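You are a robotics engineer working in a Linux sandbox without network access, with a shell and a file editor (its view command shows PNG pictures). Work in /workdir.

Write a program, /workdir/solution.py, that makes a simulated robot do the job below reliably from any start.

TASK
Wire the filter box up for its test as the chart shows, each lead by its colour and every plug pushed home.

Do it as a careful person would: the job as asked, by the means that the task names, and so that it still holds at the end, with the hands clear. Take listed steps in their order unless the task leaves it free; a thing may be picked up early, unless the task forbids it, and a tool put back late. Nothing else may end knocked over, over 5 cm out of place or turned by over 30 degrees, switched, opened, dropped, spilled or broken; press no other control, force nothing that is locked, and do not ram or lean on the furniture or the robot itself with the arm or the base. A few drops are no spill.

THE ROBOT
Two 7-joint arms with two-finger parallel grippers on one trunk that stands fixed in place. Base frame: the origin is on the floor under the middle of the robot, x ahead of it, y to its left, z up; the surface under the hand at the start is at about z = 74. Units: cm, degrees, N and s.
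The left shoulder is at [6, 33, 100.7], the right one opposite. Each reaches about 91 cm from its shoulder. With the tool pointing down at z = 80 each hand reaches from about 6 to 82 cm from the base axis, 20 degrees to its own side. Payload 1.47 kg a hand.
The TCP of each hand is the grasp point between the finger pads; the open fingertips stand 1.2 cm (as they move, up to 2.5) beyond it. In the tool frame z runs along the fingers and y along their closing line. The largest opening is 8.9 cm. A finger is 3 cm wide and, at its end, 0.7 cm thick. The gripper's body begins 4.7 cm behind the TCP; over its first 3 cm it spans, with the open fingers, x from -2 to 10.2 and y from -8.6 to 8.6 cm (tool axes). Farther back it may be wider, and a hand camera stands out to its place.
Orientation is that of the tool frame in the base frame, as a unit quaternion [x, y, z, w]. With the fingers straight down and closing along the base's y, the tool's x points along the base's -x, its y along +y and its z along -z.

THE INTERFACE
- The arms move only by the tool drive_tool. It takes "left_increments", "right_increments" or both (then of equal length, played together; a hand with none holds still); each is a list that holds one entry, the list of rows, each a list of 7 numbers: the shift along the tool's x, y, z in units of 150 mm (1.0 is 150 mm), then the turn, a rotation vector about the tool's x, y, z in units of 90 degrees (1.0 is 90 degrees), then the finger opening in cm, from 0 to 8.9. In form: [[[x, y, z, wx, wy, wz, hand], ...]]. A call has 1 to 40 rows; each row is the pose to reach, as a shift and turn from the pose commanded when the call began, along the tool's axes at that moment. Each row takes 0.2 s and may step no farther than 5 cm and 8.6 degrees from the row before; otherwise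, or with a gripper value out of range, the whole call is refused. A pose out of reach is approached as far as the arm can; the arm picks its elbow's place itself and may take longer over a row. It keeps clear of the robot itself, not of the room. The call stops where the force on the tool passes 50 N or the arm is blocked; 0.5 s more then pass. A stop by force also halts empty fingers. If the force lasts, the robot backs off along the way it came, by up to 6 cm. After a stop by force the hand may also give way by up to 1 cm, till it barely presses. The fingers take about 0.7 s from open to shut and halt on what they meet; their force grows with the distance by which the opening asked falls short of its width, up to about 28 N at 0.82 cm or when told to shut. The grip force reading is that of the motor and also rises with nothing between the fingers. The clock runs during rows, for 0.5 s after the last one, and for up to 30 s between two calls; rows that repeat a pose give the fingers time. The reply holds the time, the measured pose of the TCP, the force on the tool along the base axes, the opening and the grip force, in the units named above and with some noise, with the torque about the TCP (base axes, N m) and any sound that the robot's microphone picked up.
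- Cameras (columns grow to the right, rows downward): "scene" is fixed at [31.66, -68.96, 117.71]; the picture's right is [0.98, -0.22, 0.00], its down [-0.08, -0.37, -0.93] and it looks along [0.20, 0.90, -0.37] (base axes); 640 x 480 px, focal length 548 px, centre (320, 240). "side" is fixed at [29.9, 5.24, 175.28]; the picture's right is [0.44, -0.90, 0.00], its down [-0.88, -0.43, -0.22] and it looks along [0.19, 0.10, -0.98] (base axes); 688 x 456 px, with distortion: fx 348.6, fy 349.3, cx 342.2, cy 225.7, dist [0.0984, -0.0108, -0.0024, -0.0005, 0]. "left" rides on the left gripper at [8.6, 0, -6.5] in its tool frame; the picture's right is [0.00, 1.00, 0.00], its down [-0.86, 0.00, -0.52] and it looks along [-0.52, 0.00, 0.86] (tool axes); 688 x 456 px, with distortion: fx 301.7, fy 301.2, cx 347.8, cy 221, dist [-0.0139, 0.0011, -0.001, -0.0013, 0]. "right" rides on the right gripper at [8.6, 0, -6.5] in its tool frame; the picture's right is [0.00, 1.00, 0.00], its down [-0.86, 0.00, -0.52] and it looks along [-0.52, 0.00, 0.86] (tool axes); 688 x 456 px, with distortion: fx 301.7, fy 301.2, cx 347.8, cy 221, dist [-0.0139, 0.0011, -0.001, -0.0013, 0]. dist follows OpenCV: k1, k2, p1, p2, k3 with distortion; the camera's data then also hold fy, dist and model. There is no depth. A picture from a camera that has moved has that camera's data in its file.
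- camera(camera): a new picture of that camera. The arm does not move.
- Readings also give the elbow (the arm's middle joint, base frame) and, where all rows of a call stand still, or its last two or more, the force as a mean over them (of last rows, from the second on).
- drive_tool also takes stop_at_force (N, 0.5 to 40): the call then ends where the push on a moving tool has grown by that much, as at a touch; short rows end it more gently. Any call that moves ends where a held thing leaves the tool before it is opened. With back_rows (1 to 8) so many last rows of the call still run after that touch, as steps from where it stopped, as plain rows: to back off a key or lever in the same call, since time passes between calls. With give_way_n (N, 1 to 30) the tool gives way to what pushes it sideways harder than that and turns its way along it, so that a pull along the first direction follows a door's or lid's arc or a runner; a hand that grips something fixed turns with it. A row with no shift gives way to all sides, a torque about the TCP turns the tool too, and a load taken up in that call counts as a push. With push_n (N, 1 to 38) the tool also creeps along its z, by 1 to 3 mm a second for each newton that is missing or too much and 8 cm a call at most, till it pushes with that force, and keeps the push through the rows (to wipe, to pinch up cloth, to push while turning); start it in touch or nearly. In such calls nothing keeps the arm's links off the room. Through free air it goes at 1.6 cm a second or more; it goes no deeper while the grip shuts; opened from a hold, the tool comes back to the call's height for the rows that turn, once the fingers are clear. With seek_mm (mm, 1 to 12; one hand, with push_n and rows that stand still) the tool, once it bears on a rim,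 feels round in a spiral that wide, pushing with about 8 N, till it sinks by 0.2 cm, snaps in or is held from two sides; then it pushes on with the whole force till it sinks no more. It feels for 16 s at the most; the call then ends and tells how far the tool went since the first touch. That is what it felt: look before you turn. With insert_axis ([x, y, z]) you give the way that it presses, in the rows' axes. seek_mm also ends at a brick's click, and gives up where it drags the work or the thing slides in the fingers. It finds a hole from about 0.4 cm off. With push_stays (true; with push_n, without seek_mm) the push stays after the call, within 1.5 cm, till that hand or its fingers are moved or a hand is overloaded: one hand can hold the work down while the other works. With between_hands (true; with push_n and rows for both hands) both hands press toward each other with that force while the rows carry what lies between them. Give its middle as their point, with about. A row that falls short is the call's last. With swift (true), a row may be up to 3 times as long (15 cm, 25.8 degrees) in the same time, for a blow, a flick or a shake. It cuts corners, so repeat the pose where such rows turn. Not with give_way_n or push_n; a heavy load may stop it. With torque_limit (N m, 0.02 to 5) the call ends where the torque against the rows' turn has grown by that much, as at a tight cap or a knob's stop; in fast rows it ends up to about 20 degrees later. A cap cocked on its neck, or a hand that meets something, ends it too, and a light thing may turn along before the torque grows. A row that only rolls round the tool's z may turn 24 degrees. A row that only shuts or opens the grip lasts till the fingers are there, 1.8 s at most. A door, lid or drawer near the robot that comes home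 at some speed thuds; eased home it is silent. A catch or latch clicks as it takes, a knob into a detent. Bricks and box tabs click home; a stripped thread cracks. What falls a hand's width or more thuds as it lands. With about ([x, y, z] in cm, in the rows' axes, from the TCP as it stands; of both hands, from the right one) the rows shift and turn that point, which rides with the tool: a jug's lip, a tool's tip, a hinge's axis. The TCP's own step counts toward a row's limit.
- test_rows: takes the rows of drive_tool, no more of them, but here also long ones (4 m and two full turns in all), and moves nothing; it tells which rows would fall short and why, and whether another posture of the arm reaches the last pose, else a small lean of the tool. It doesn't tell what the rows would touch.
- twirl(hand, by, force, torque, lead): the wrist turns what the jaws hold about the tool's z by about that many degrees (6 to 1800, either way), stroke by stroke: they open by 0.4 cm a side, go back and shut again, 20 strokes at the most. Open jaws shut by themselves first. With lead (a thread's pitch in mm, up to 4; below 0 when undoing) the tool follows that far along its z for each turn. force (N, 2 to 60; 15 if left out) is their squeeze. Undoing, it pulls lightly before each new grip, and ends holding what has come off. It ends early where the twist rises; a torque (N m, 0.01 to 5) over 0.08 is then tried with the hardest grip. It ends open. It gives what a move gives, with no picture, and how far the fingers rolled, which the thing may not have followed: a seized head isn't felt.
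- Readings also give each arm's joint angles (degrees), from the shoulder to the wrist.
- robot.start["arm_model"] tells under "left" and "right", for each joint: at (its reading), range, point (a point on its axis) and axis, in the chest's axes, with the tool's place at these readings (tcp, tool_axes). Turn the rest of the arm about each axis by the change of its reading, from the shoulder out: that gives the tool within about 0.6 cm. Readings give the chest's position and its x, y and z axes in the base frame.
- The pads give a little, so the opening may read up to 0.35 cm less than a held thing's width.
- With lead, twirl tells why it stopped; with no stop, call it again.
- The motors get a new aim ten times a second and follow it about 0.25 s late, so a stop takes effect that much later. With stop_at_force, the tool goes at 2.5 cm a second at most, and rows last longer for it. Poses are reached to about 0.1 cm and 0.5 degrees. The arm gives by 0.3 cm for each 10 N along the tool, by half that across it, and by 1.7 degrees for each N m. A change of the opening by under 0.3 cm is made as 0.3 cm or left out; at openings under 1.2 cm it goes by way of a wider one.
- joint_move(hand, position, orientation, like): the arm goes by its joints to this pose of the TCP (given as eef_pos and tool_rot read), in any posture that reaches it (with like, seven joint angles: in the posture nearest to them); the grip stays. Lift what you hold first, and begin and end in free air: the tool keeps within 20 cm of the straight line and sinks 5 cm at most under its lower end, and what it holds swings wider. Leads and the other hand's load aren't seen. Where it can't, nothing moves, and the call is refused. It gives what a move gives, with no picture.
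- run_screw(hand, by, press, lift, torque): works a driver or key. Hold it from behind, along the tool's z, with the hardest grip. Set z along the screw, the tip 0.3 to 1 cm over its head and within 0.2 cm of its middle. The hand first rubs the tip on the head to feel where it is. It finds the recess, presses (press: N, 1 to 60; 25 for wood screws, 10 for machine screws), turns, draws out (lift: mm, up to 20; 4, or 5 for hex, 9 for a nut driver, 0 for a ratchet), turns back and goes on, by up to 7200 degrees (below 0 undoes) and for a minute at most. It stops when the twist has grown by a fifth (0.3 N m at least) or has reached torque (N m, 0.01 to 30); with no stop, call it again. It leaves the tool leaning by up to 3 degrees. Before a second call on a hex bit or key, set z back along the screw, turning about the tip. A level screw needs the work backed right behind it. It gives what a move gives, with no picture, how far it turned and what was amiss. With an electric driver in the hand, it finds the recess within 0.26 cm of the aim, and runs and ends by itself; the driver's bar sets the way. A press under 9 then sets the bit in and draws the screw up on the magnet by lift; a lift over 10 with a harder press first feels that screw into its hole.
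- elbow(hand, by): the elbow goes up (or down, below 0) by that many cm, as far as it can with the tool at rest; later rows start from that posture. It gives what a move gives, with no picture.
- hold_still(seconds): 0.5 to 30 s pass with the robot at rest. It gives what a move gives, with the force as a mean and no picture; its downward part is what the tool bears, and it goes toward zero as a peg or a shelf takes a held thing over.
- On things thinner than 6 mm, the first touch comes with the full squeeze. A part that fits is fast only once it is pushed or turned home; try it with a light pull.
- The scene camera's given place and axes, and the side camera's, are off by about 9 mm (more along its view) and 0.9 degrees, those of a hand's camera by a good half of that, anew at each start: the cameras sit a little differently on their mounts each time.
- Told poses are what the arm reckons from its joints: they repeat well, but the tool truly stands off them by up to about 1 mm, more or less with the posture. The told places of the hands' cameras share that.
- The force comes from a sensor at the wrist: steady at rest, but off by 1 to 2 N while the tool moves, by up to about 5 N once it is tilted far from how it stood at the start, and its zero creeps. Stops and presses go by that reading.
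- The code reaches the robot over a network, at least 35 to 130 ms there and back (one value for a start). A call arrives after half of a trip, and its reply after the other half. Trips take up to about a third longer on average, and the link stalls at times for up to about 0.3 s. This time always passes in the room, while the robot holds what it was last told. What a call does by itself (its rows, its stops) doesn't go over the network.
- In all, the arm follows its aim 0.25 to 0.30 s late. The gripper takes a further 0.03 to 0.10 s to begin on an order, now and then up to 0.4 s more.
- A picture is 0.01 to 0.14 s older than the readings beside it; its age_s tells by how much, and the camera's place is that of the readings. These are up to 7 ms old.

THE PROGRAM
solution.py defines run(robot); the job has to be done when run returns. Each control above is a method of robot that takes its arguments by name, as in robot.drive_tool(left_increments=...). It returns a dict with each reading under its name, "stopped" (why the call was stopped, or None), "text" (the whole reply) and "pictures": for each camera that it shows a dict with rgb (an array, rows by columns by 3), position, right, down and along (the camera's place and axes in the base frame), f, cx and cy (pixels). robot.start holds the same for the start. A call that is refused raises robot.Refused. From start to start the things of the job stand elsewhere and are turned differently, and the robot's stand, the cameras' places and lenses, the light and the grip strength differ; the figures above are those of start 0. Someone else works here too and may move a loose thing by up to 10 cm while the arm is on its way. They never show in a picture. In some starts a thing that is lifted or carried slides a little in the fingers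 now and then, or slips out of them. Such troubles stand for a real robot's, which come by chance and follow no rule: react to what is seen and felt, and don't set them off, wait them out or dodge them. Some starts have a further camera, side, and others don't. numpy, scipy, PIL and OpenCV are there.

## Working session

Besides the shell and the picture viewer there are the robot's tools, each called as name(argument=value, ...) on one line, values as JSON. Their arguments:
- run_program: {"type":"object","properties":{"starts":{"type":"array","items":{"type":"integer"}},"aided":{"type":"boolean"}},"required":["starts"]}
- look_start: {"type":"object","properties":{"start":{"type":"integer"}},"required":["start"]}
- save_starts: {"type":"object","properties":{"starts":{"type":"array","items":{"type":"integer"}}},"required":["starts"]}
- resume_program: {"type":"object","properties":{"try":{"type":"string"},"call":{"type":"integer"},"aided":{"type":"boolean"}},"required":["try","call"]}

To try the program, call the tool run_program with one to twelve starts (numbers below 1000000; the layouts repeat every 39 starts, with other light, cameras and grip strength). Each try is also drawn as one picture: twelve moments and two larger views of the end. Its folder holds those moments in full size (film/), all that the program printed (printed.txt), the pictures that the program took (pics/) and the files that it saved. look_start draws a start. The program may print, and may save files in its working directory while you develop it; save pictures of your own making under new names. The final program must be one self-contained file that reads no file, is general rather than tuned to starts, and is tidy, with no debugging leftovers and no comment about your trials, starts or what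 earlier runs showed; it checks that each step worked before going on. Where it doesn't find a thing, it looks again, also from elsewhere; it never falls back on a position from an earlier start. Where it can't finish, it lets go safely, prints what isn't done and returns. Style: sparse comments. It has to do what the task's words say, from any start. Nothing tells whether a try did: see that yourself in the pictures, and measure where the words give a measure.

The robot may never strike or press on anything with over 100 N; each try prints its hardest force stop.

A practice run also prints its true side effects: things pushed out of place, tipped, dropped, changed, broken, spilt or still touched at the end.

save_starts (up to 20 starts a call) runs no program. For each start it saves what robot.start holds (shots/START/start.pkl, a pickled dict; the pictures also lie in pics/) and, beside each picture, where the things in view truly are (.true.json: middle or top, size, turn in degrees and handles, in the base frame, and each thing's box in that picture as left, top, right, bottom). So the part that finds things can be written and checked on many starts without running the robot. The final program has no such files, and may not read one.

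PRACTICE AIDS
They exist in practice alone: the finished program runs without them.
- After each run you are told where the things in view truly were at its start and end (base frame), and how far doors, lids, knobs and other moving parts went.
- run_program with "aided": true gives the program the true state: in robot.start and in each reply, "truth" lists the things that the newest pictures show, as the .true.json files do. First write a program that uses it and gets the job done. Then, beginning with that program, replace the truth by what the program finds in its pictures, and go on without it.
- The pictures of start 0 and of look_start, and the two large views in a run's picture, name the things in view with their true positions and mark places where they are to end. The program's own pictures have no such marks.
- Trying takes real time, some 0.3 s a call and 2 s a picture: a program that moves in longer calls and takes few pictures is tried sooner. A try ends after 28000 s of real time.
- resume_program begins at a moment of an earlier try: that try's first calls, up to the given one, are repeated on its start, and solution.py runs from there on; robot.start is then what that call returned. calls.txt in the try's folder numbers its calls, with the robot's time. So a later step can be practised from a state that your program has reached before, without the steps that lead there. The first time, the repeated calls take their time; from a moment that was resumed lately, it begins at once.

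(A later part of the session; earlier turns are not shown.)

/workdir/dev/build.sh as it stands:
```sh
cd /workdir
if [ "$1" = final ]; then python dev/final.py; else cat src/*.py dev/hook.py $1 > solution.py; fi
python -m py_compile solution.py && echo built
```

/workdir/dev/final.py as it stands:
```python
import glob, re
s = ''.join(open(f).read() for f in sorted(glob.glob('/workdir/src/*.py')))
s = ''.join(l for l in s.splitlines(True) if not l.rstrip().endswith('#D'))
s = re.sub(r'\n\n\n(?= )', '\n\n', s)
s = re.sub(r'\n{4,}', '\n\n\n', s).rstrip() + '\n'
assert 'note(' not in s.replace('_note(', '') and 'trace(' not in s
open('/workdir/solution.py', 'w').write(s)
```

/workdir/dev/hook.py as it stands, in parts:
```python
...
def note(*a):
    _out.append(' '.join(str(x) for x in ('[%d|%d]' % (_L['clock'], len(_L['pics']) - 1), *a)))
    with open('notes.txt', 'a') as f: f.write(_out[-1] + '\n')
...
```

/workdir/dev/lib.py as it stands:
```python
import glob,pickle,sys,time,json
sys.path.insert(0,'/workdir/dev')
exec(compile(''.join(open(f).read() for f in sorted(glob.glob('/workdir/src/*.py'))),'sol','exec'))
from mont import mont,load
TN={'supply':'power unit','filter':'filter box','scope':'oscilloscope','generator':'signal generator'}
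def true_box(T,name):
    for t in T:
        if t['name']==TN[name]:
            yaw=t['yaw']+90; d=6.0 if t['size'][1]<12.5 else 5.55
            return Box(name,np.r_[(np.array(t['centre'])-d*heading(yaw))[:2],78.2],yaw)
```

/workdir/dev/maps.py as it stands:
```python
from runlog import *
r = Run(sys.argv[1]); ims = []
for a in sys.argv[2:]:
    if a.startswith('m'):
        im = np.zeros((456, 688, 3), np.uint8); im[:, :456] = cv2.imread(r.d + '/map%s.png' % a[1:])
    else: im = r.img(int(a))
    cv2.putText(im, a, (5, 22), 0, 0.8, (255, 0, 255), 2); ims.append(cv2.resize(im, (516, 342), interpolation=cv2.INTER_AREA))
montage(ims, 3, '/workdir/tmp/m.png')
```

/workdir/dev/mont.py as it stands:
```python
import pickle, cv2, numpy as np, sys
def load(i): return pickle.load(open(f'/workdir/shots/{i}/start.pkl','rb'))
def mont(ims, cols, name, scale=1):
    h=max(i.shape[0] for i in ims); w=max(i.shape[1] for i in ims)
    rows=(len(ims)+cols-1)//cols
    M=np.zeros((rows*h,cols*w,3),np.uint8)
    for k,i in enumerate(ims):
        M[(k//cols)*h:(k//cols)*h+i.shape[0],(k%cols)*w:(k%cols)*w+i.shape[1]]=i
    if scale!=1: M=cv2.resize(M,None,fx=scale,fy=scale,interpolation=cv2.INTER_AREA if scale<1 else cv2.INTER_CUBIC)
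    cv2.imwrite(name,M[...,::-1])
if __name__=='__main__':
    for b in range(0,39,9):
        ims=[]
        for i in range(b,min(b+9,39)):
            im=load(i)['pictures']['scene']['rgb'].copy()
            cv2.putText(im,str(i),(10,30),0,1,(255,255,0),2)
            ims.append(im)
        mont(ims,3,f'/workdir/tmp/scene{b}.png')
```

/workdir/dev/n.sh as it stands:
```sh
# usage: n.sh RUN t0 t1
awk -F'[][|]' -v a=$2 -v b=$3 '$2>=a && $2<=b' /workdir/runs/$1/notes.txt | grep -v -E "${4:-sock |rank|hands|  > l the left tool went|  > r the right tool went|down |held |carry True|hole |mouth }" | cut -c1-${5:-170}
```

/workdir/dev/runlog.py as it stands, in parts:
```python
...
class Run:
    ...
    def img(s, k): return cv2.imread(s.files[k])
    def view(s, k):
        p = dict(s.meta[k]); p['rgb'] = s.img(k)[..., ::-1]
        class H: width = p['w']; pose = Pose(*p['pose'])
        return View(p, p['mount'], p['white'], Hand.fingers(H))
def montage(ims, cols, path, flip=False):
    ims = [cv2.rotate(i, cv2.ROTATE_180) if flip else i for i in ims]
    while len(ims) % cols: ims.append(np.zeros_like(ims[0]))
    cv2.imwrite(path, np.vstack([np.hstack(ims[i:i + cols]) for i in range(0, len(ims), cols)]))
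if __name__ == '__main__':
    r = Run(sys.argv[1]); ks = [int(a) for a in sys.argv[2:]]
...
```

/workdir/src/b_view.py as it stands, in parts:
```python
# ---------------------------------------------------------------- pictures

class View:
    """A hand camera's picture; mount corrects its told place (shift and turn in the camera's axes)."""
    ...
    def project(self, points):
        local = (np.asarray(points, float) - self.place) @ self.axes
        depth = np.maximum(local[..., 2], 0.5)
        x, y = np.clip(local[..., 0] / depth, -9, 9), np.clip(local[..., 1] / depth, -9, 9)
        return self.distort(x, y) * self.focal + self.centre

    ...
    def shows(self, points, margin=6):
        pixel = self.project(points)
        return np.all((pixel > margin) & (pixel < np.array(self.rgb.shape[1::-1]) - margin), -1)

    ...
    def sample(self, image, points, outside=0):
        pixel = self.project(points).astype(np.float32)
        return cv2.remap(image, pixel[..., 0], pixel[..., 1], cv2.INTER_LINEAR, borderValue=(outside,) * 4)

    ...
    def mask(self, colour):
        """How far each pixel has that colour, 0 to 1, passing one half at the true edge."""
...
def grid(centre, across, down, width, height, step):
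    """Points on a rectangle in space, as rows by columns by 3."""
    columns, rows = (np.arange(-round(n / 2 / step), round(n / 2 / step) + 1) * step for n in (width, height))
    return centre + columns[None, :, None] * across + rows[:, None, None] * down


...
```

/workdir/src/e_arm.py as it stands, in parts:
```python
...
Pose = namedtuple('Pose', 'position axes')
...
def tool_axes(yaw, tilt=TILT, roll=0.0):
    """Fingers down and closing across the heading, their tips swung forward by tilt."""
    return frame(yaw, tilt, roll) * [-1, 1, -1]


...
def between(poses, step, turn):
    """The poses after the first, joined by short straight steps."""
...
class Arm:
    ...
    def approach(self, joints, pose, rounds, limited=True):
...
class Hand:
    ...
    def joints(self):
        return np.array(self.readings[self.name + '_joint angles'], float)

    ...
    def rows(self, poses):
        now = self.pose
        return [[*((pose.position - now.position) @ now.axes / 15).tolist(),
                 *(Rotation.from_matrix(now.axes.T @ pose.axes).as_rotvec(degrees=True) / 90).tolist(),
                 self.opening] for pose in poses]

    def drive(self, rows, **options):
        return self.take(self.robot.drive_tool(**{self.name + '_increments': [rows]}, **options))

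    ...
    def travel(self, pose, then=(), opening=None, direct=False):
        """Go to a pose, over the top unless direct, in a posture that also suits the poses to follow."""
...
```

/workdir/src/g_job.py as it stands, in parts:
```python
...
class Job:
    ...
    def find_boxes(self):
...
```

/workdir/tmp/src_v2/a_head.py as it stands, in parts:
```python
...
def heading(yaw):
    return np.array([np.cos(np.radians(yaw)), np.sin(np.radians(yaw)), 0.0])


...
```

```bash
cd /workdir; bash dev/n.sh 015_start11 250 500 | head -60
```

```text
[252|40] NOT YET ('filter', '9V')
[255|41] loose r(50,20,35) r(49,8,42) y(51,2,1) b(51,-30,5)
[255|41] == ('supply', '9V') red [49.7 19.5 74.7] 35 left ('supply', '9V')
[255|41] travel left [48. 18. 85.] as is 3.0 best 0.1 [  13.6   -10.1    11.15  131.44  -14.1    51.77 -111.72]
[259|42] loose r(50,20,35) r(49,8,42) y(51,2,1) b(51,-30,5)
[259|42] hover [49.63 19.65 74.75] y35 p0.0 m0.93 err [0.02 0.05 0.05] 0 tilt 90
[259|42] grip c0.0 turn 0 open 2.8 behind 1.9 clean 1 firm 1
[265|43] shut w1.40 [-1.84 -0.02  2.92] [49.61 19.67 74.71] y35 p-0.7 m0.85 err [0.01 0.05 0.01] 0 tilt 91
[280|44] seek 1.09 [ 0.09 -0.03  0.08] [-0.6 -0.1 -0.3] heard: snap
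[284|45] loose r(53,7,26) y(54,4,0) b(51,-30,5)
[284|45] == ('scope', 'TRIG') blue [ 51.2 -30.1  74.7] 5 right ('scope', 'TRIG')
[284|45] travel right [ 49. -30.  85.] as is 1.1 best 0.0 [  80.73  -50.21  -64.75  136.3   -55.2    64.31 -141.55]
[288|46] loose r(53,7,26) y(54,4,0) b(51,-31,3)
[288|46] hover [ 51.16 -30.53  74.75] y3 p0.0 m0.92 err [0.17 0.1  0.05] 0 tilt 90
[295|48] grip c0.0 turn 0 open 2.8 behind 1.9 clean 1 firm 1
[301|49] shut w1.40 [-1.8  -0.02  3.08] [ 51.27 -30.64  74.6 ] y3 p-1.4 m0.89 err [ 0.27 -0.04 -0.1 ] 0 tilt 90
[318|50] push 1.73 [ 0.33 -0.07 -0.13] [ 0.9 -1.7 -3. ] heard: snap
[323|51] loose r(53,7,26) y(54,4,1)
[323|51] == ('filter', '9V') red [53.2  7.5 74.7] 26 left ('filter', '9V')
[328|52] loose r(53,7,26) y(54,4,0)
[328|52] hover [53.26  7.29 74.75] y26 p0.0 m0.94 err [0.13 0.03 0.05] 0 tilt 88
[336|54] grip c1.5 turn 0 open 2.8 behind 0.0 clean 1 firm 0
[346|54] drag [-1.5  2.6  0. ] 2.2 0 [-0.6  0.1 -0.2]
[349|55] regrip -0.0 0.0 [51.76  9.85 74.75] y26 p0.0 m0.39 err [-0.02  0.34  0.05] -7 tilt 88
[352|55] NOT YET ('filter', '9V')
[354|56] loose r(52,10,33) y(53,5,-2)
[354|56] == ('filter', 'OUT') yellow [53.3  4.5 74.7] -2 left ('filter', 'OUT')
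[357|57] loose r(52,10,34) y(53,5,-1)
[357|57] hover [53.29  4.53 74.75] y-1 p0.0 m0.93 err [-0.01 -0.03  0.05] 0 tilt 90
[365|59] grip c0.0 turn 0 open 2.8 behind 1.9 clean 1 firm 1
[371|60] shut w1.40 [-1.85 -0.03  2.88] [53.31  4.41 74.71] y-1 p-0.9 m0.83 err [-0.09 -0.05  0.01] 0 tilt 90
[384|61] push 1.43 [ 0.03 -0.02 -0.07] [-2.9  0.   0.6] heard: snap
[390|61] TRUTH lead red lead [ 2.3 -0.6  0.1]
[390|62] loose r(54,6,-161)
[390|62] NOT YET ('filter', '9V')
[392|63] loose r(54,6,-161)
[392|63] NOT YET ('filter', '9V')
[393|64] loose r(54,6,-161)
[393|64] NOT YET ('filter', '9V')
[395|65] loose r(54,6,-161)
[395|65] NOT YET ('filter', '9V')
[397|66] loose r(54,6,-160)
[397|66] NOT YET ('filter', '9V')
[399|67] loose r(54,6,-161)
[399|67] NOT YET ('filter', '9V')
[401|68] loose r(54,7,-161)
[401|68] NOT YET ('filter', '9V')
[403|69] loose r(54,6,-161)
[403|69] NOT YET ('filter', '9V')
[405|70] loose r(54,6,-161)
[405|70] NOT YET ('filter', '9V')
[407|71] loose r(54,6,-161)
[407|71] NOT YET ('filter', '9V')
[409|72] loose r(54,6,-161)
```

```bash
cd /workdir; bash dev/n.sh 015_start11 0 250 | grep -v -E 'box|cal|found|chart|shut|push|hover|travel' | cut -c1-140| head -50; cd dev; python maps.py 015_start11 15 37 41 45 51 55 56 62 57
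```

```text
[16|3]   > l the left forearm leant on something, up to 20 N / stopped in row 1 (left hand): the arm was blocked (forearm on something outsi
[18|3]   > l the left forearm leant on something, up to 9 N
[44|13] loose y(46,1,-13) g(42,-13,34) g(46,-19,32) b(52,-38,9) b(51,-31,8)
[47|14] loose r(50,19,-3) r(49,12,0) y(47,8,-17) y(46,1,-14) g(42,-13,32) g(46,-19,32) b(52,-38,9) b(51,-31,8)
[47|14] == ('generator', 'OUT') green [ 45.8 -18.9  74.7] 33 right ('generator', 'OUT')
[51|15] loose r(50,19,-3) r(49,12,0) y(47,8,-17) y(46,1,-14) g(46,-19,33) g(42,-13,34) b(52,-38,9) b(51,-31,8)
[51|15] grip c0.0 turn 0 open 2.8 behind 1.9 clean 1 firm 1
[79|18] loose r(50,19,-3) r(49,12,0) y(46,1,-13) y(47,8,-17) g(42,-12,48) b(51,-31,8) b(52,-38,9)
[79|18] == ('generator', 'SYNC') blue [ 52.2 -37.5  74.7] 9 right ('generator', 'SYNC')
[83|19] loose r(50,19,-3) r(49,12,0) y(46,1,-13) y(47,8,-17) g(42,-12,48) b(52,-38,10) b(51,-31,10)
[83|19] grip c0.0 turn 0 open 2.8 behind 1.9 clean 1 firm 1
[108|22] loose r(50,19,-3) r(49,12,0) y(46,1,-13) y(47,8,-17) g(42,-12,54) b(51,-30,5)
[108|22] == ('scope', 'CH A') yellow [46.2  1.2 74.7] -14 right ('scope', 'CH A')
[114|23] loose r(50,19,-3) r(49,12,0) y(46,1,-12) y(47,8,-17) g(42,-12,54) b(51,-30,5)
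[114|23] grip c0.0 turn 0 open 2.8 behind 1.9 clean 1 firm 1
[130|24] TRUTH lead red lead [ 0.7 -4.5  0. ]
[144|26] loose r(50,20,16) r(49,12,30) y(49,10,14) g(42,-12,52) b(51,-30,3)
[144|26] == ('filter', 'IN') green [ 41.8 -12.2  74.7] 53 right ('filter', 'IN')
[148|27] loose r(50,20,16) r(49,12,30) y(49,10,14) g(42,-12,53) b(51,-30,3)
[157|29] grip c0.0 turn 0 open 2.8 behind 1.9 clean 1 firm 1
[187|32] loose r(50,20,16) r(49,12,29) y(49,10,14) b(51,-30,5)
[187|32] == ('filter', 'OUT') yellow [48.7  9.6 74.7] 15 left ('filter', 'OUT')
[195|33] loose r(49,12,29) r(50,20,16) y(49,9,13) b(51,-30,5)
[202|35] grip c5.1 turn 11 open 4.5 behind 0.5 clean 0 firm 0
[217|35] drag [ 1.  -5.9  0. ] 0.2 0 [-0.1  0.6 -0.5]
[221|35] NOT YET ('filter', 'OUT')
[223|35] TRUTH lead red lead [ 1.3 -3.9  0. ]
[223|36] loose r(50,20,33) r(51,6,24) y(50,3,11) b(51,-30,5)
[223|36] == ('filter', '9V') red [51.4  5.8 74.7] 25 left ('filter', '9V')
[227|37] loose r(51,6,24) r(50,20,33) y(50,4,13) b(51,-30,5)
[236|39] grip c1.9 turn 12 open 4.5 behind -0.5 clean 1 firm 0
[246|39] drag [-3.4  2.9  0. ] 2.2 0 [-0.5  0.6 -0.1]
[249|40] regrip 0.7 0.1 [48.9   9.53 74.75] y42 p0.0 m0.34 err [1.07 0.6  0.05] 0 tilt 88
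```

View /workdir/tmp/m.png

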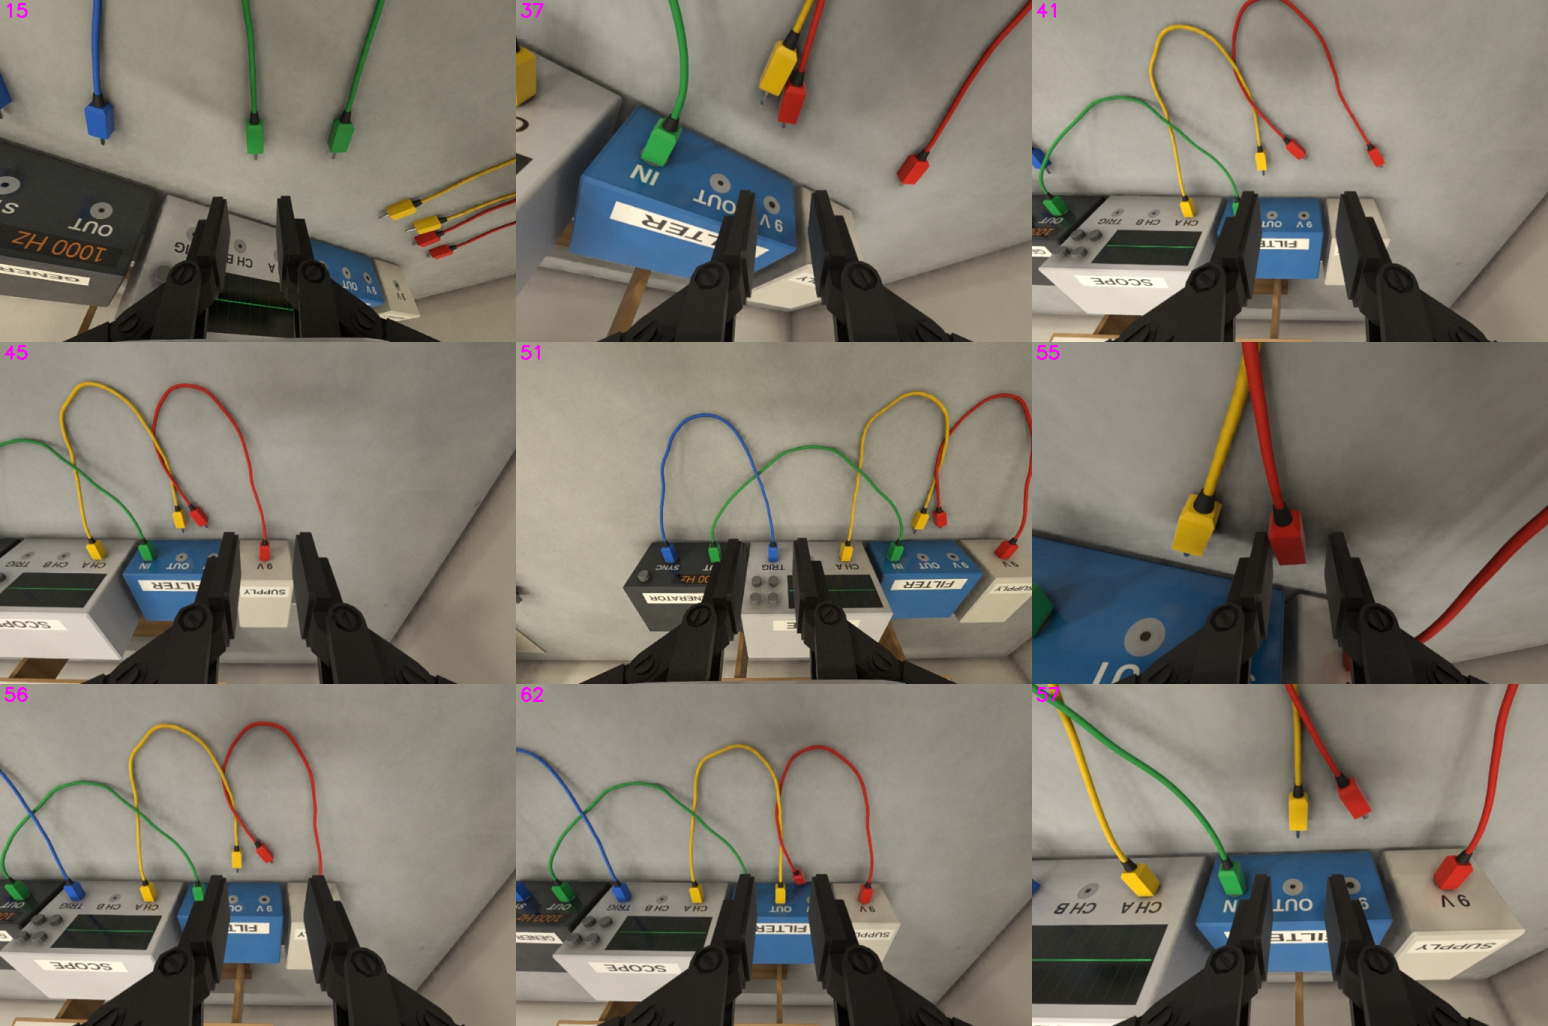

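```bash
cd /workdir; bash dev/n.sh 015_start9 40 700 | grep -v -E 'box|cal|found|chart|shut|push|hover|travel|loose|NOT YET|c0.0' | cut -c1-130| head -70
```

```text
[44|15] == ('generator', 'SYNC') blue [ 37.  -17.7  74.7] -17 right ('generator', 'SYNC')
[78|19] == ('scope', 'TRIG') blue [40.7 -6.9 74.7] 59 left ('scope', 'TRIG')
[113|23] == ('generator', 'OUT') green [47.1  0.2 74.7] -7 right ('generator', 'OUT')
[137|25] TRUTH lead yellow lead [ 3.  -4.6  0. ]
[150|27] == ('scope', 'CH A') yellow [45.3 14.5 74.7] 63 left ('scope', 'CH A')
[184|30] TRUTH lead green lead [2.  0.6 0.1]
[184|31] == ('filter', 'IN') green [55.9 11.5 74.7] 44 left ('filter', 'IN')
[196|34] grip c8.5 turn -12 open 3.5 behind 6.3 clean 0 firm 0
[204|34] drag [-6.1  5.1  0. ] 0.2 0 [ 4.1 -3.6 -2.1]
[211|35] == ('filter', 'OUT') yellow [43.  20.8 74.7] 57 left ('filter', 'OUT')
[243|39] == ('filter', '9V') red [50.7 26.5 74.7] 6 left ('filter', '9V')
[271|43] == ('supply', '9V') red [50.2 33.7 74.7] 6 left ('supply', '9V')
[301|47] == ('filter', 'IN') green [55.9 11.1 74.7] 51 left ('filter', 'IN')
[311|50] grip c8.7 turn 0 open 2.8 behind 6.3 clean 0 firm 0
[319|50] drag [-5.6  2.1  0. ] 0.2 0 [ 3.6 -2.3 -1.4]
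[327|51] == ('filter', 'IN') green [55.9 11.  74.7] 51 left ('filter', 'IN')
[337|54] grip c8.7 turn -25 open 4.5 behind 4.8 clean 0 firm 0
[345|54] drag [-4.6  3.9  0. ] 0.2 0 [-4.9 -2.5 -0.5]
[355|57] == ('filter', 'IN') green [56.4 10.5 74.7] 47 left ('filter', 'IN')
[366|60] grip c6.7 turn -40 open 4.5 behind 3.8 clean 0 firm 0
[374|60] drag [-4.6  3.9  0. ] 0.2 0 [-1.5 -2.3  0.6]
[379|61] == ('filter', 'IN') green [56.4 10.6 74.7] 38 left ('filter', 'IN')
[389|64] grip c6.6 turn -25 open 4.5 behind 6.3 clean 0 firm 0
[398|64] drag [-4.6  3.9  0. ] 0.2 0 [ 2.4 -0.5 -0.2]
[404|65] == ('filter', 'IN') green [56.2 10.5 74.7] 39 left ('filter', 'IN')
[414|68] grip c6.7 turn 0 open 4.5 behind 6.3 clean 0 firm 0
[422|68] drag [-4.6  3.9  0. ] 0.2 0 [ 3.9 -2.5 -0.6]
[429|69] == ('filter', 'IN') green [56.2 10.4 74.7] 44 left ('filter', 'IN')
[440|72] grip c6.4 turn 0 open 4.5 behind 6.3 clean 0 firm 0
[448|72] drag [-4.6  3.9  0. ] 0.2 0 [ 3.4 -1.9 -1. ]
[455|73] == ('filter', 'IN') green [55.  11.6 74.7] 57 left ('filter', 'IN')
[465|76] grip c9.6 turn -40 open 4.5 behind 4.8 clean 0 firm 0
[473|76]   > l heard: pop
[473|76] drag [-2.2  3.9  0. ] 0.2 0 [-0.7 -0.3 -0.4]
[479|77] GONE ('scope', 'CH A')
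[479|77] == ('scope', 'CH A') yellow [57.3 11.1 74.7] 5 left ('scope', 'CH A')
[489|80] grip c3.1 turn 0 open 4.5 behind 2.7 clean 0 firm 0
[499|81] == ('scope', 'CH A') yellow [57.3 10.9 74.7] 5 left ('scope', 'CH A')
[509|84] grip c3.6 turn 0 open 4.5 behind 3.8 clean 0 firm 0
[519|84] drag [-4.6  3.9  0. ] 0.2 0 [-0.1 -0.2  0. ]
[525|85] == ('scope', 'CH A') yellow [53.6 15.1 74.7] 17 left ('scope', 'CH A')
[550|89] TRUTH lead green lead [-1.7 -3.1  0.2]
[571|90] seek -0.38 [-1.78  0.28  0.6 ] [ 2.5 -1.6 -2.2] 
[597|91] seek -0.52 [-1.92  0.3   0.14] [-2.3 -1.5 -4.6] 
[622|92] seek -0.85 [-2.25  0.08  0.37] [-4.5 -2.  -2.9] 
[649|93] seek -0.61 [-2.01 -0.61  0.87] [ 1.6  0.7 -2. ] 
[663|93] put back [ 0.02 -0.02  0.07]
[668|93] TRUTH lead green lead [ 1.8  2.8 -0.1]
```

```bash
cd /workdir/dev; python maps.py 015_start9 15 23 27 31 32 33 47 48 61 77 85 90
```

```text
(no output)
```

View /workdir/tmp/m.png

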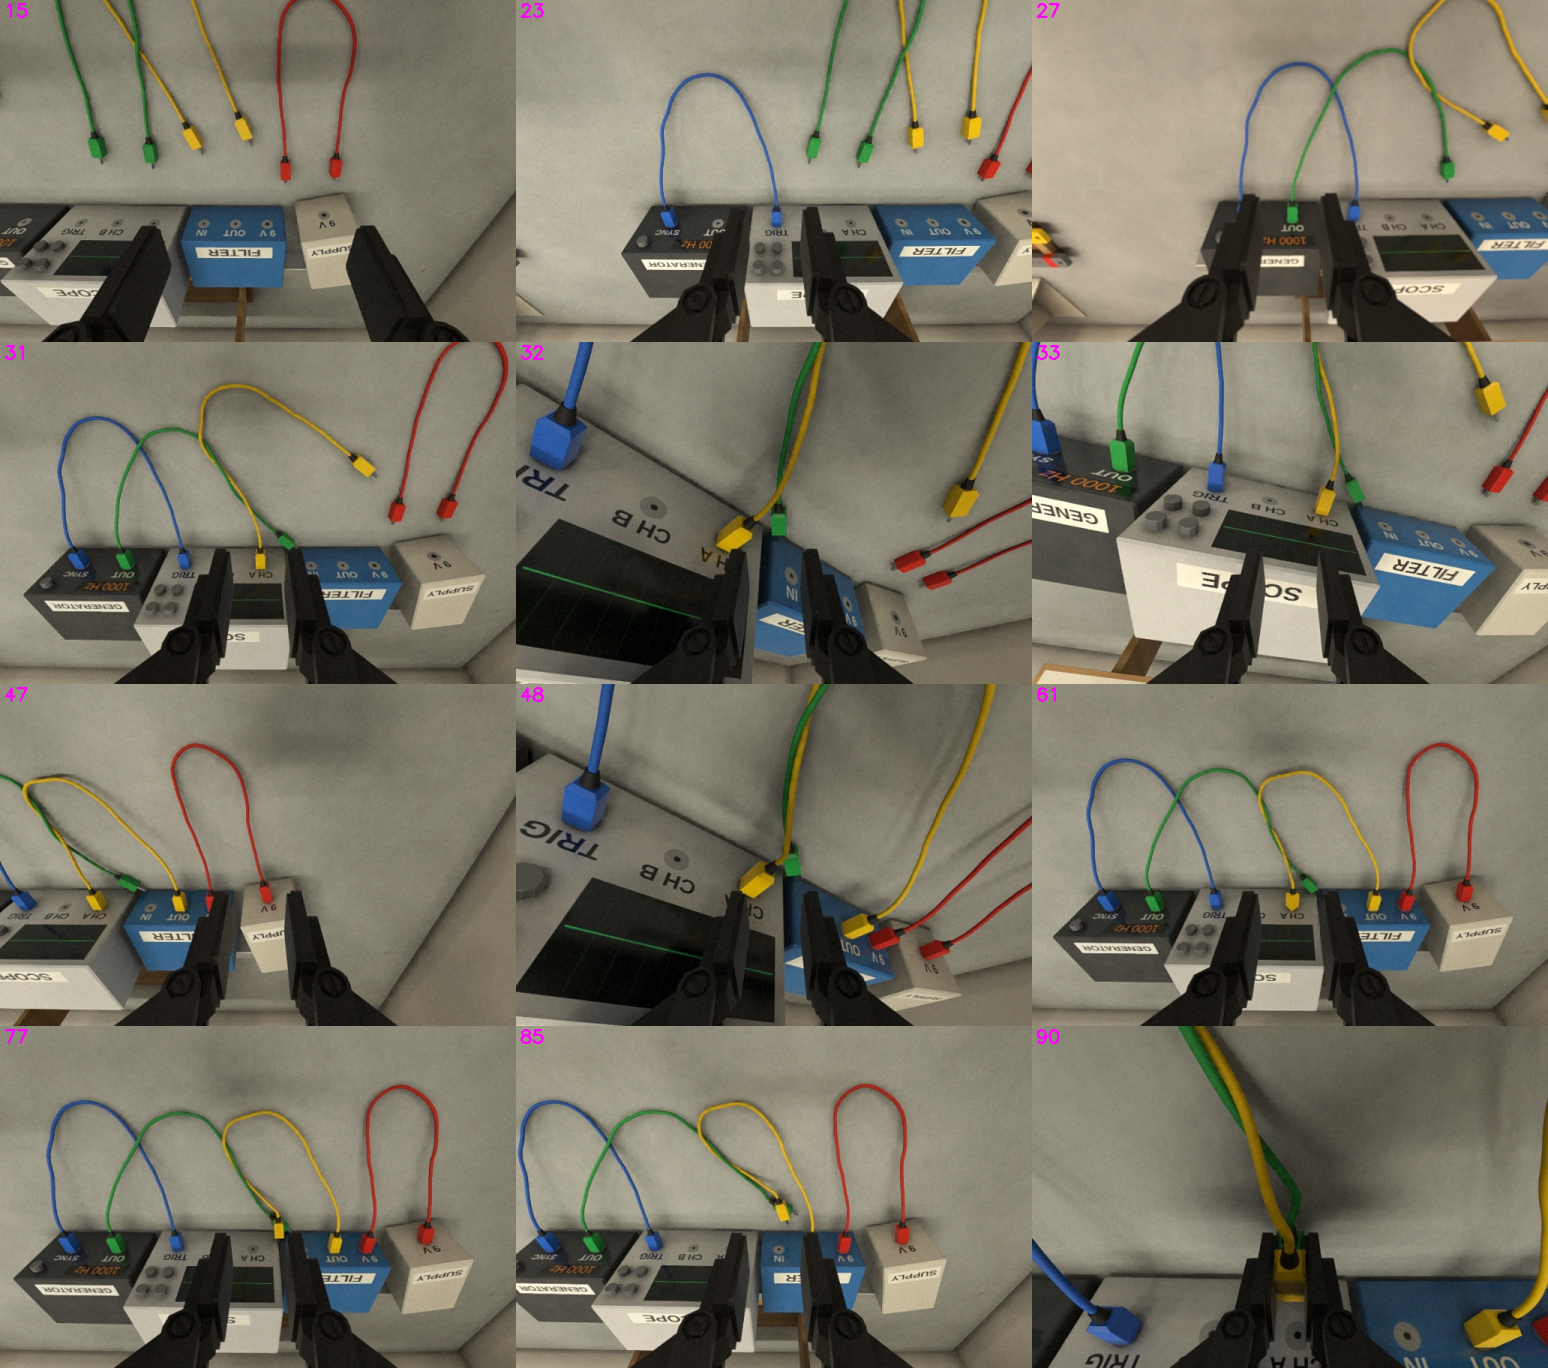

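```bash
cd /workdir/dev; ls ../shots | tr '\n' ' '; cat > top.py <<'E'
from lib import *
import cv2
def top(n, px=6):
    s = pickle.load(open('/workdir/shots/%d/start.pkl' % n, 'rb'))
    T = {}
    for f in glob.glob('/workdir/shots/%d/pics/*.true.json' % n):
        for t in json.load(open(f))['things']: T.setdefault(t['name'], t)
    c = np.array(T['oscilloscope']['centre'])
    pts = grid(np.array([c[0] - 26, c[1] + 3, 74.3]), heading(-90), heading(180), 80, 42, 1 / px)
    out = np.zeros(pts.shape, np.float32); best = np.full(pts.shape[:2], 1e9)
    for cam, p in s['pictures'].items():
        v = View(p, np.zeros(6)); d = np.linalg.norm(pts - v.place, axis=-1) / v.focal[0] * (1.6 if cam == 'scene' else 1)
        im = v.sample(v.rgb, pts); ok = v.shows(pts, 1) & (((pts - v.place) @ v.axes[:, 2]) > 1)
        if cam in ('left', 'right'): ok &= v.project(pts)[..., 1] < 260
        use = ok & (d < best); out[use] = im[use]; best[use] = d[use]
    out = np.ascontiguousarray(np.clip(out * 1.2, 0, 255).astype(np.uint8)[..., ::-1]); cv2.putText(out, str(n), (4, 20), 0, 0.7, (255, 0, 255), 2)
    return out
if __name__ == '__main__':
    from runlog import montage
    montage([top(int(a), 4) for a in sys.argv[1:]], 5, '/workdir/tmp/m.png')
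E
python top.py $(seq 0 38)
```

```text
0 1 10 11 12 13 14 15 16 17 18 19 2 20 21 22 23 24 25 26 27 28 29 3 30 31 32 33 34 35 36 37 38 4 5 6 7 8 9 Traceback (most recent call last):
  File "/workdir/dev/top.py", line 20, in <module>
    montage([top(int(a), 4) for a in sys.argv[1:]], 5, '/workdir/tmp/m.png')
             ~~~^^^^^^^^^^^
  File "/workdir/dev/top.py", line 8, in top
    c = np.array(T['oscilloscope']['centre'])
                 ~^^^^^^^^^^^^^^^^
KeyError: 'oscilloscope'
```

View /workdir/tmp/m.png

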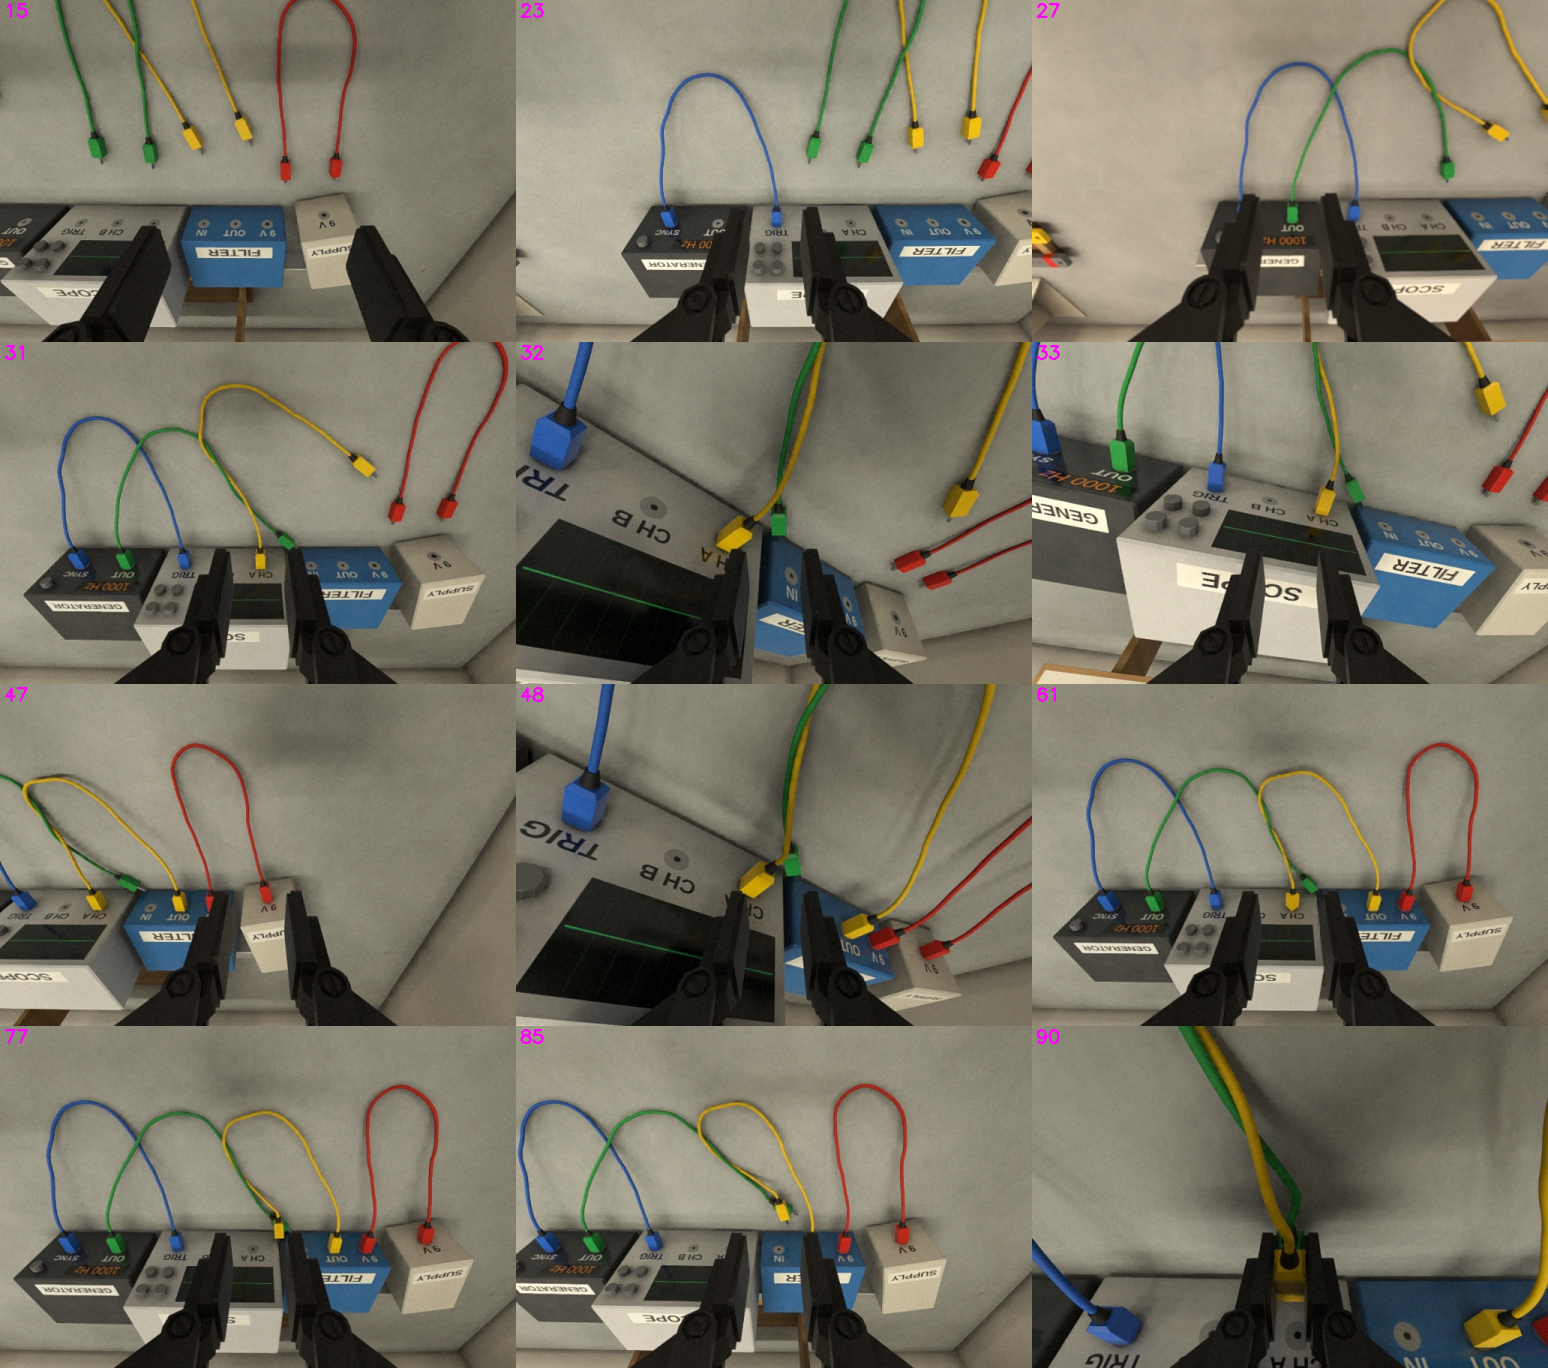

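```bash
cd /workdir/dev; sed -i "s/    c = np.array(T\['oscilloscope'\]\['centre'\])/    c = np.array(T['oscilloscope']['centre']) if 'oscilloscope' in T else np.array(T['signal generator']['centre']) + [0, 18.5, 0]/" top.py; python top.py $(seq 0 38) && echo ok
```

```text
Traceback (most recent call last):
  File "/workdir/dev/top.py", line 20, in <module>
    montage([top(int(a), 4) for a in sys.argv[1:]], 5, '/workdir/tmp/m.png')
             ~~~^^^^^^^^^^^
  File "/workdir/dev/top.py", line 8, in top
    c = np.array(T['oscilloscope']['centre']) if 'oscilloscope' in T else np.array(T['signal generator']['centre']) + [0, 18.5, 0]
                                                                                   ~^^^^^^^^^^^^^^^^^^^^
KeyError: 'signal generator'
```

```bash
cd /workdir/dev; python - <<'E'
s=open('top.py').read()
a=s.index("    c = np.array(T['osc"); b=s.index("\n",a)
s=s[:a]+"    c = np.mean([t['centre'] for k, t in T.items() if 'lead' in k], 0) + [29, -3, 0]"+s[b:]
open('top.py','w').write(s)
E
python top.py $(seq 0 38) && echo ok
```

```text
ok
```

View /workdir/tmp/m.png

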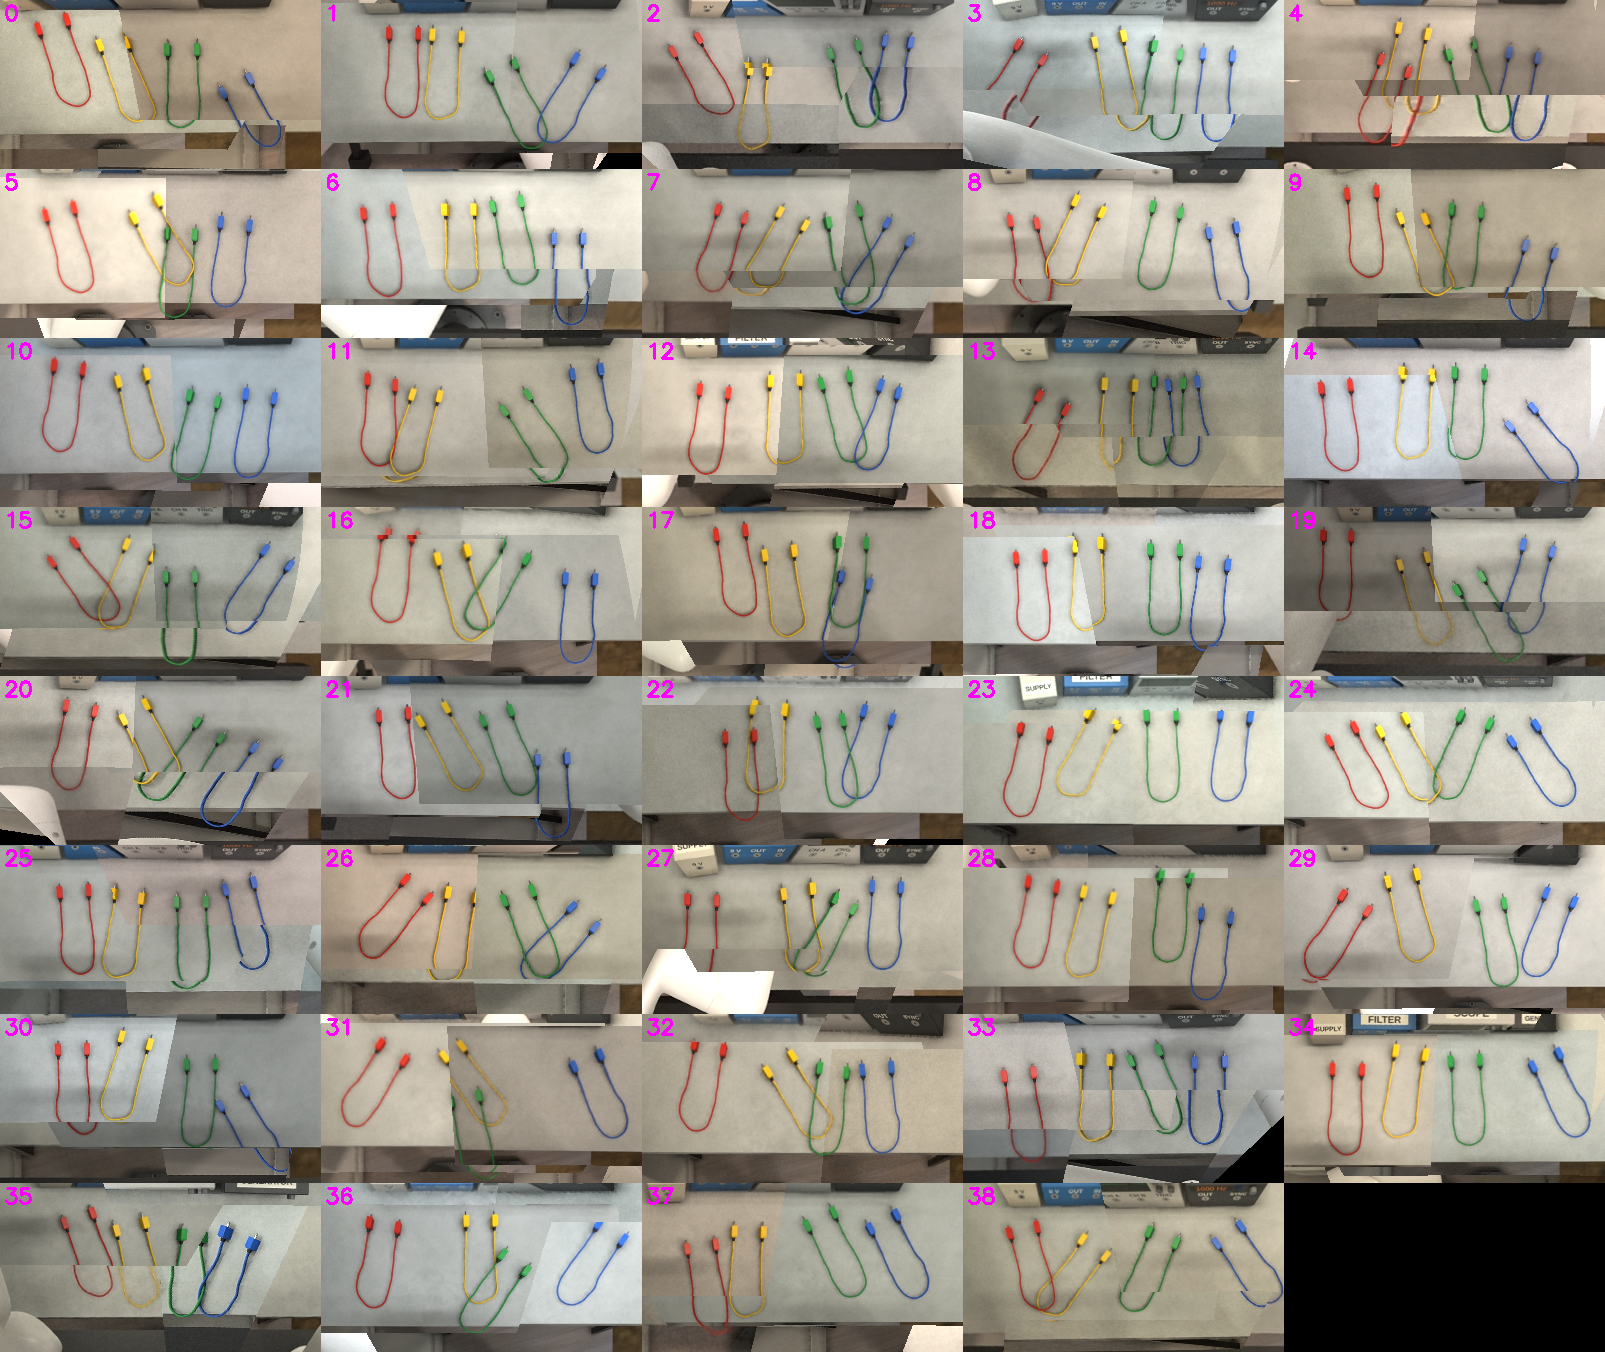

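```bash
cd /workdir/dev; cat > r1.py <<'E'
from runlog import *
r = Run('015_start11'); ims=[]
for k in (40,55):
    v = r.view(k); m = v.mask('red')
    a = r.img(k)[120:330, 250:460]; b = cv2.cvtColor((255*m[120:330, 250:460]).astype(np.uint8), cv2.COLOR_GRAY2BGR)
    ims += [cv2.resize(x, None, fx=1.8, fy=1.8) for x in (a, b)]
    print(v.rgb[250:262:4, 350], v.white)
montage(ims, 4, '/workdir/tmp/m.png')
E
python r1.py; grep -h 'regrip' ../runs/015*/notes.txt | cut -c1-110
cat > x1.py <<'E'

def run(robot):
    job = Job(robot); job.find_boxes(); L = job.left
    job.left.arm.elbow_room = 60
    for y, x in ((8, 45), (20, 42)):
        L.travel(Pose(np.array([x, y, 92.]), tool_axes(0)))
        for yaw in list(range(10, 81, 10)) + [60, 40, 20, 0, -20, -40, -60]:
            p = Pose(np.array([x, y, 92.]), tool_axes(yaw)); j = L.joints[None]
            for q in between([L.pose, p], 4, 7): j, _, e = L.arm.approach(j, q, 3)
            L.drive(L.rows(between([L.pose, p], 4, 7)))
            note(yaw, L.joints.round(), np.round(L.readings['left_elbow']), 'pred', j[0, 6].round(), e[0].round())
E
cd ..; bash dev/build.sh dev/x1.py
```

```text
[[153.  35.  26.]
 [128.  30.  21.]
 [122.  30.  21.]] [152.125   145.38086 132.1875 ]
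[[138.  27.  17.]
 [139.  26.  17.]
 [132.  26.  18.]] [152.125   145.38086 132.1875 ]
[297|47] regrip 4.3 1.5 [ 49.91 -17.48  74.74] y46 p0.0 m0.63 err [ 0.05 -0.65  0.04] -11 tilt 90
[302|49] regrip 3.7 0.8 [ 50.81 -15.87  74.74] y60 p0.0 m0.90 err [0.17 0.07 0.04] 0 tilt 90
[249|40] regrip 0.7 0.1 [48.9   9.53 74.75] y42 p0.0 m0.34 err [1.07 0.6  0.05] 0 tilt 88
[349|55] regrip -0.0 0.0 [51.76  9.85 74.75] y26 p0.0 m0.39 err [-0.02  0.34  0.05] -7 tilt 88
[252|43] regrip 6.5 0.2 [ 58.49 -12.81  74.71] y18 p0.0 m0.93 err [ 0.15 -0.03  0.01] 0 tilt 90
[337|54] regrip 0.2 0.1 [ 57.81 -17.01  74.71] y27 p0.0 m0.93 err [ 0.15 -0.03  0.01] 0 tilt 90
[293|43] regrip 0.5 0.0 [63.52  9.07 74.74] y-6 p0.0 m0.59 err [-0.19  0.23  0.04] 13 tilt 90
[331|48] regrip 6.8 -0.2 [46.41  8.19 74.74] y71 p0.0 m0.62 err [0.22 0.16 0.04] 0 tilt 90
[285|47] regrip 4.0 0.4 [ 44.55 -32.72  74.73] y-42 p0.0 m0.09 err [-4.15 -2.11  0.03] -33 tilt 90
[332|56] regrip 4.2 0.2 [ 46.52 -32.09  74.73] y-7 p0.0 m0.90 err [-0.17 -0.05  0.03] 0 tilt 90
[434|63] regrip 0.2 0.8 [ 42.16 -10.93  74.7 ] y-29 p0.0 m0.65 err [-0.03  0.87 -0.1 ] 37 tilt 84
[440|65] regrip 1.2 0.6 [ 41.85 -10.02  74.7 ] y-16 p0.0 m0.63 err [-0.23  0.99 -0.1 ] 42 tilt 84
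built
```

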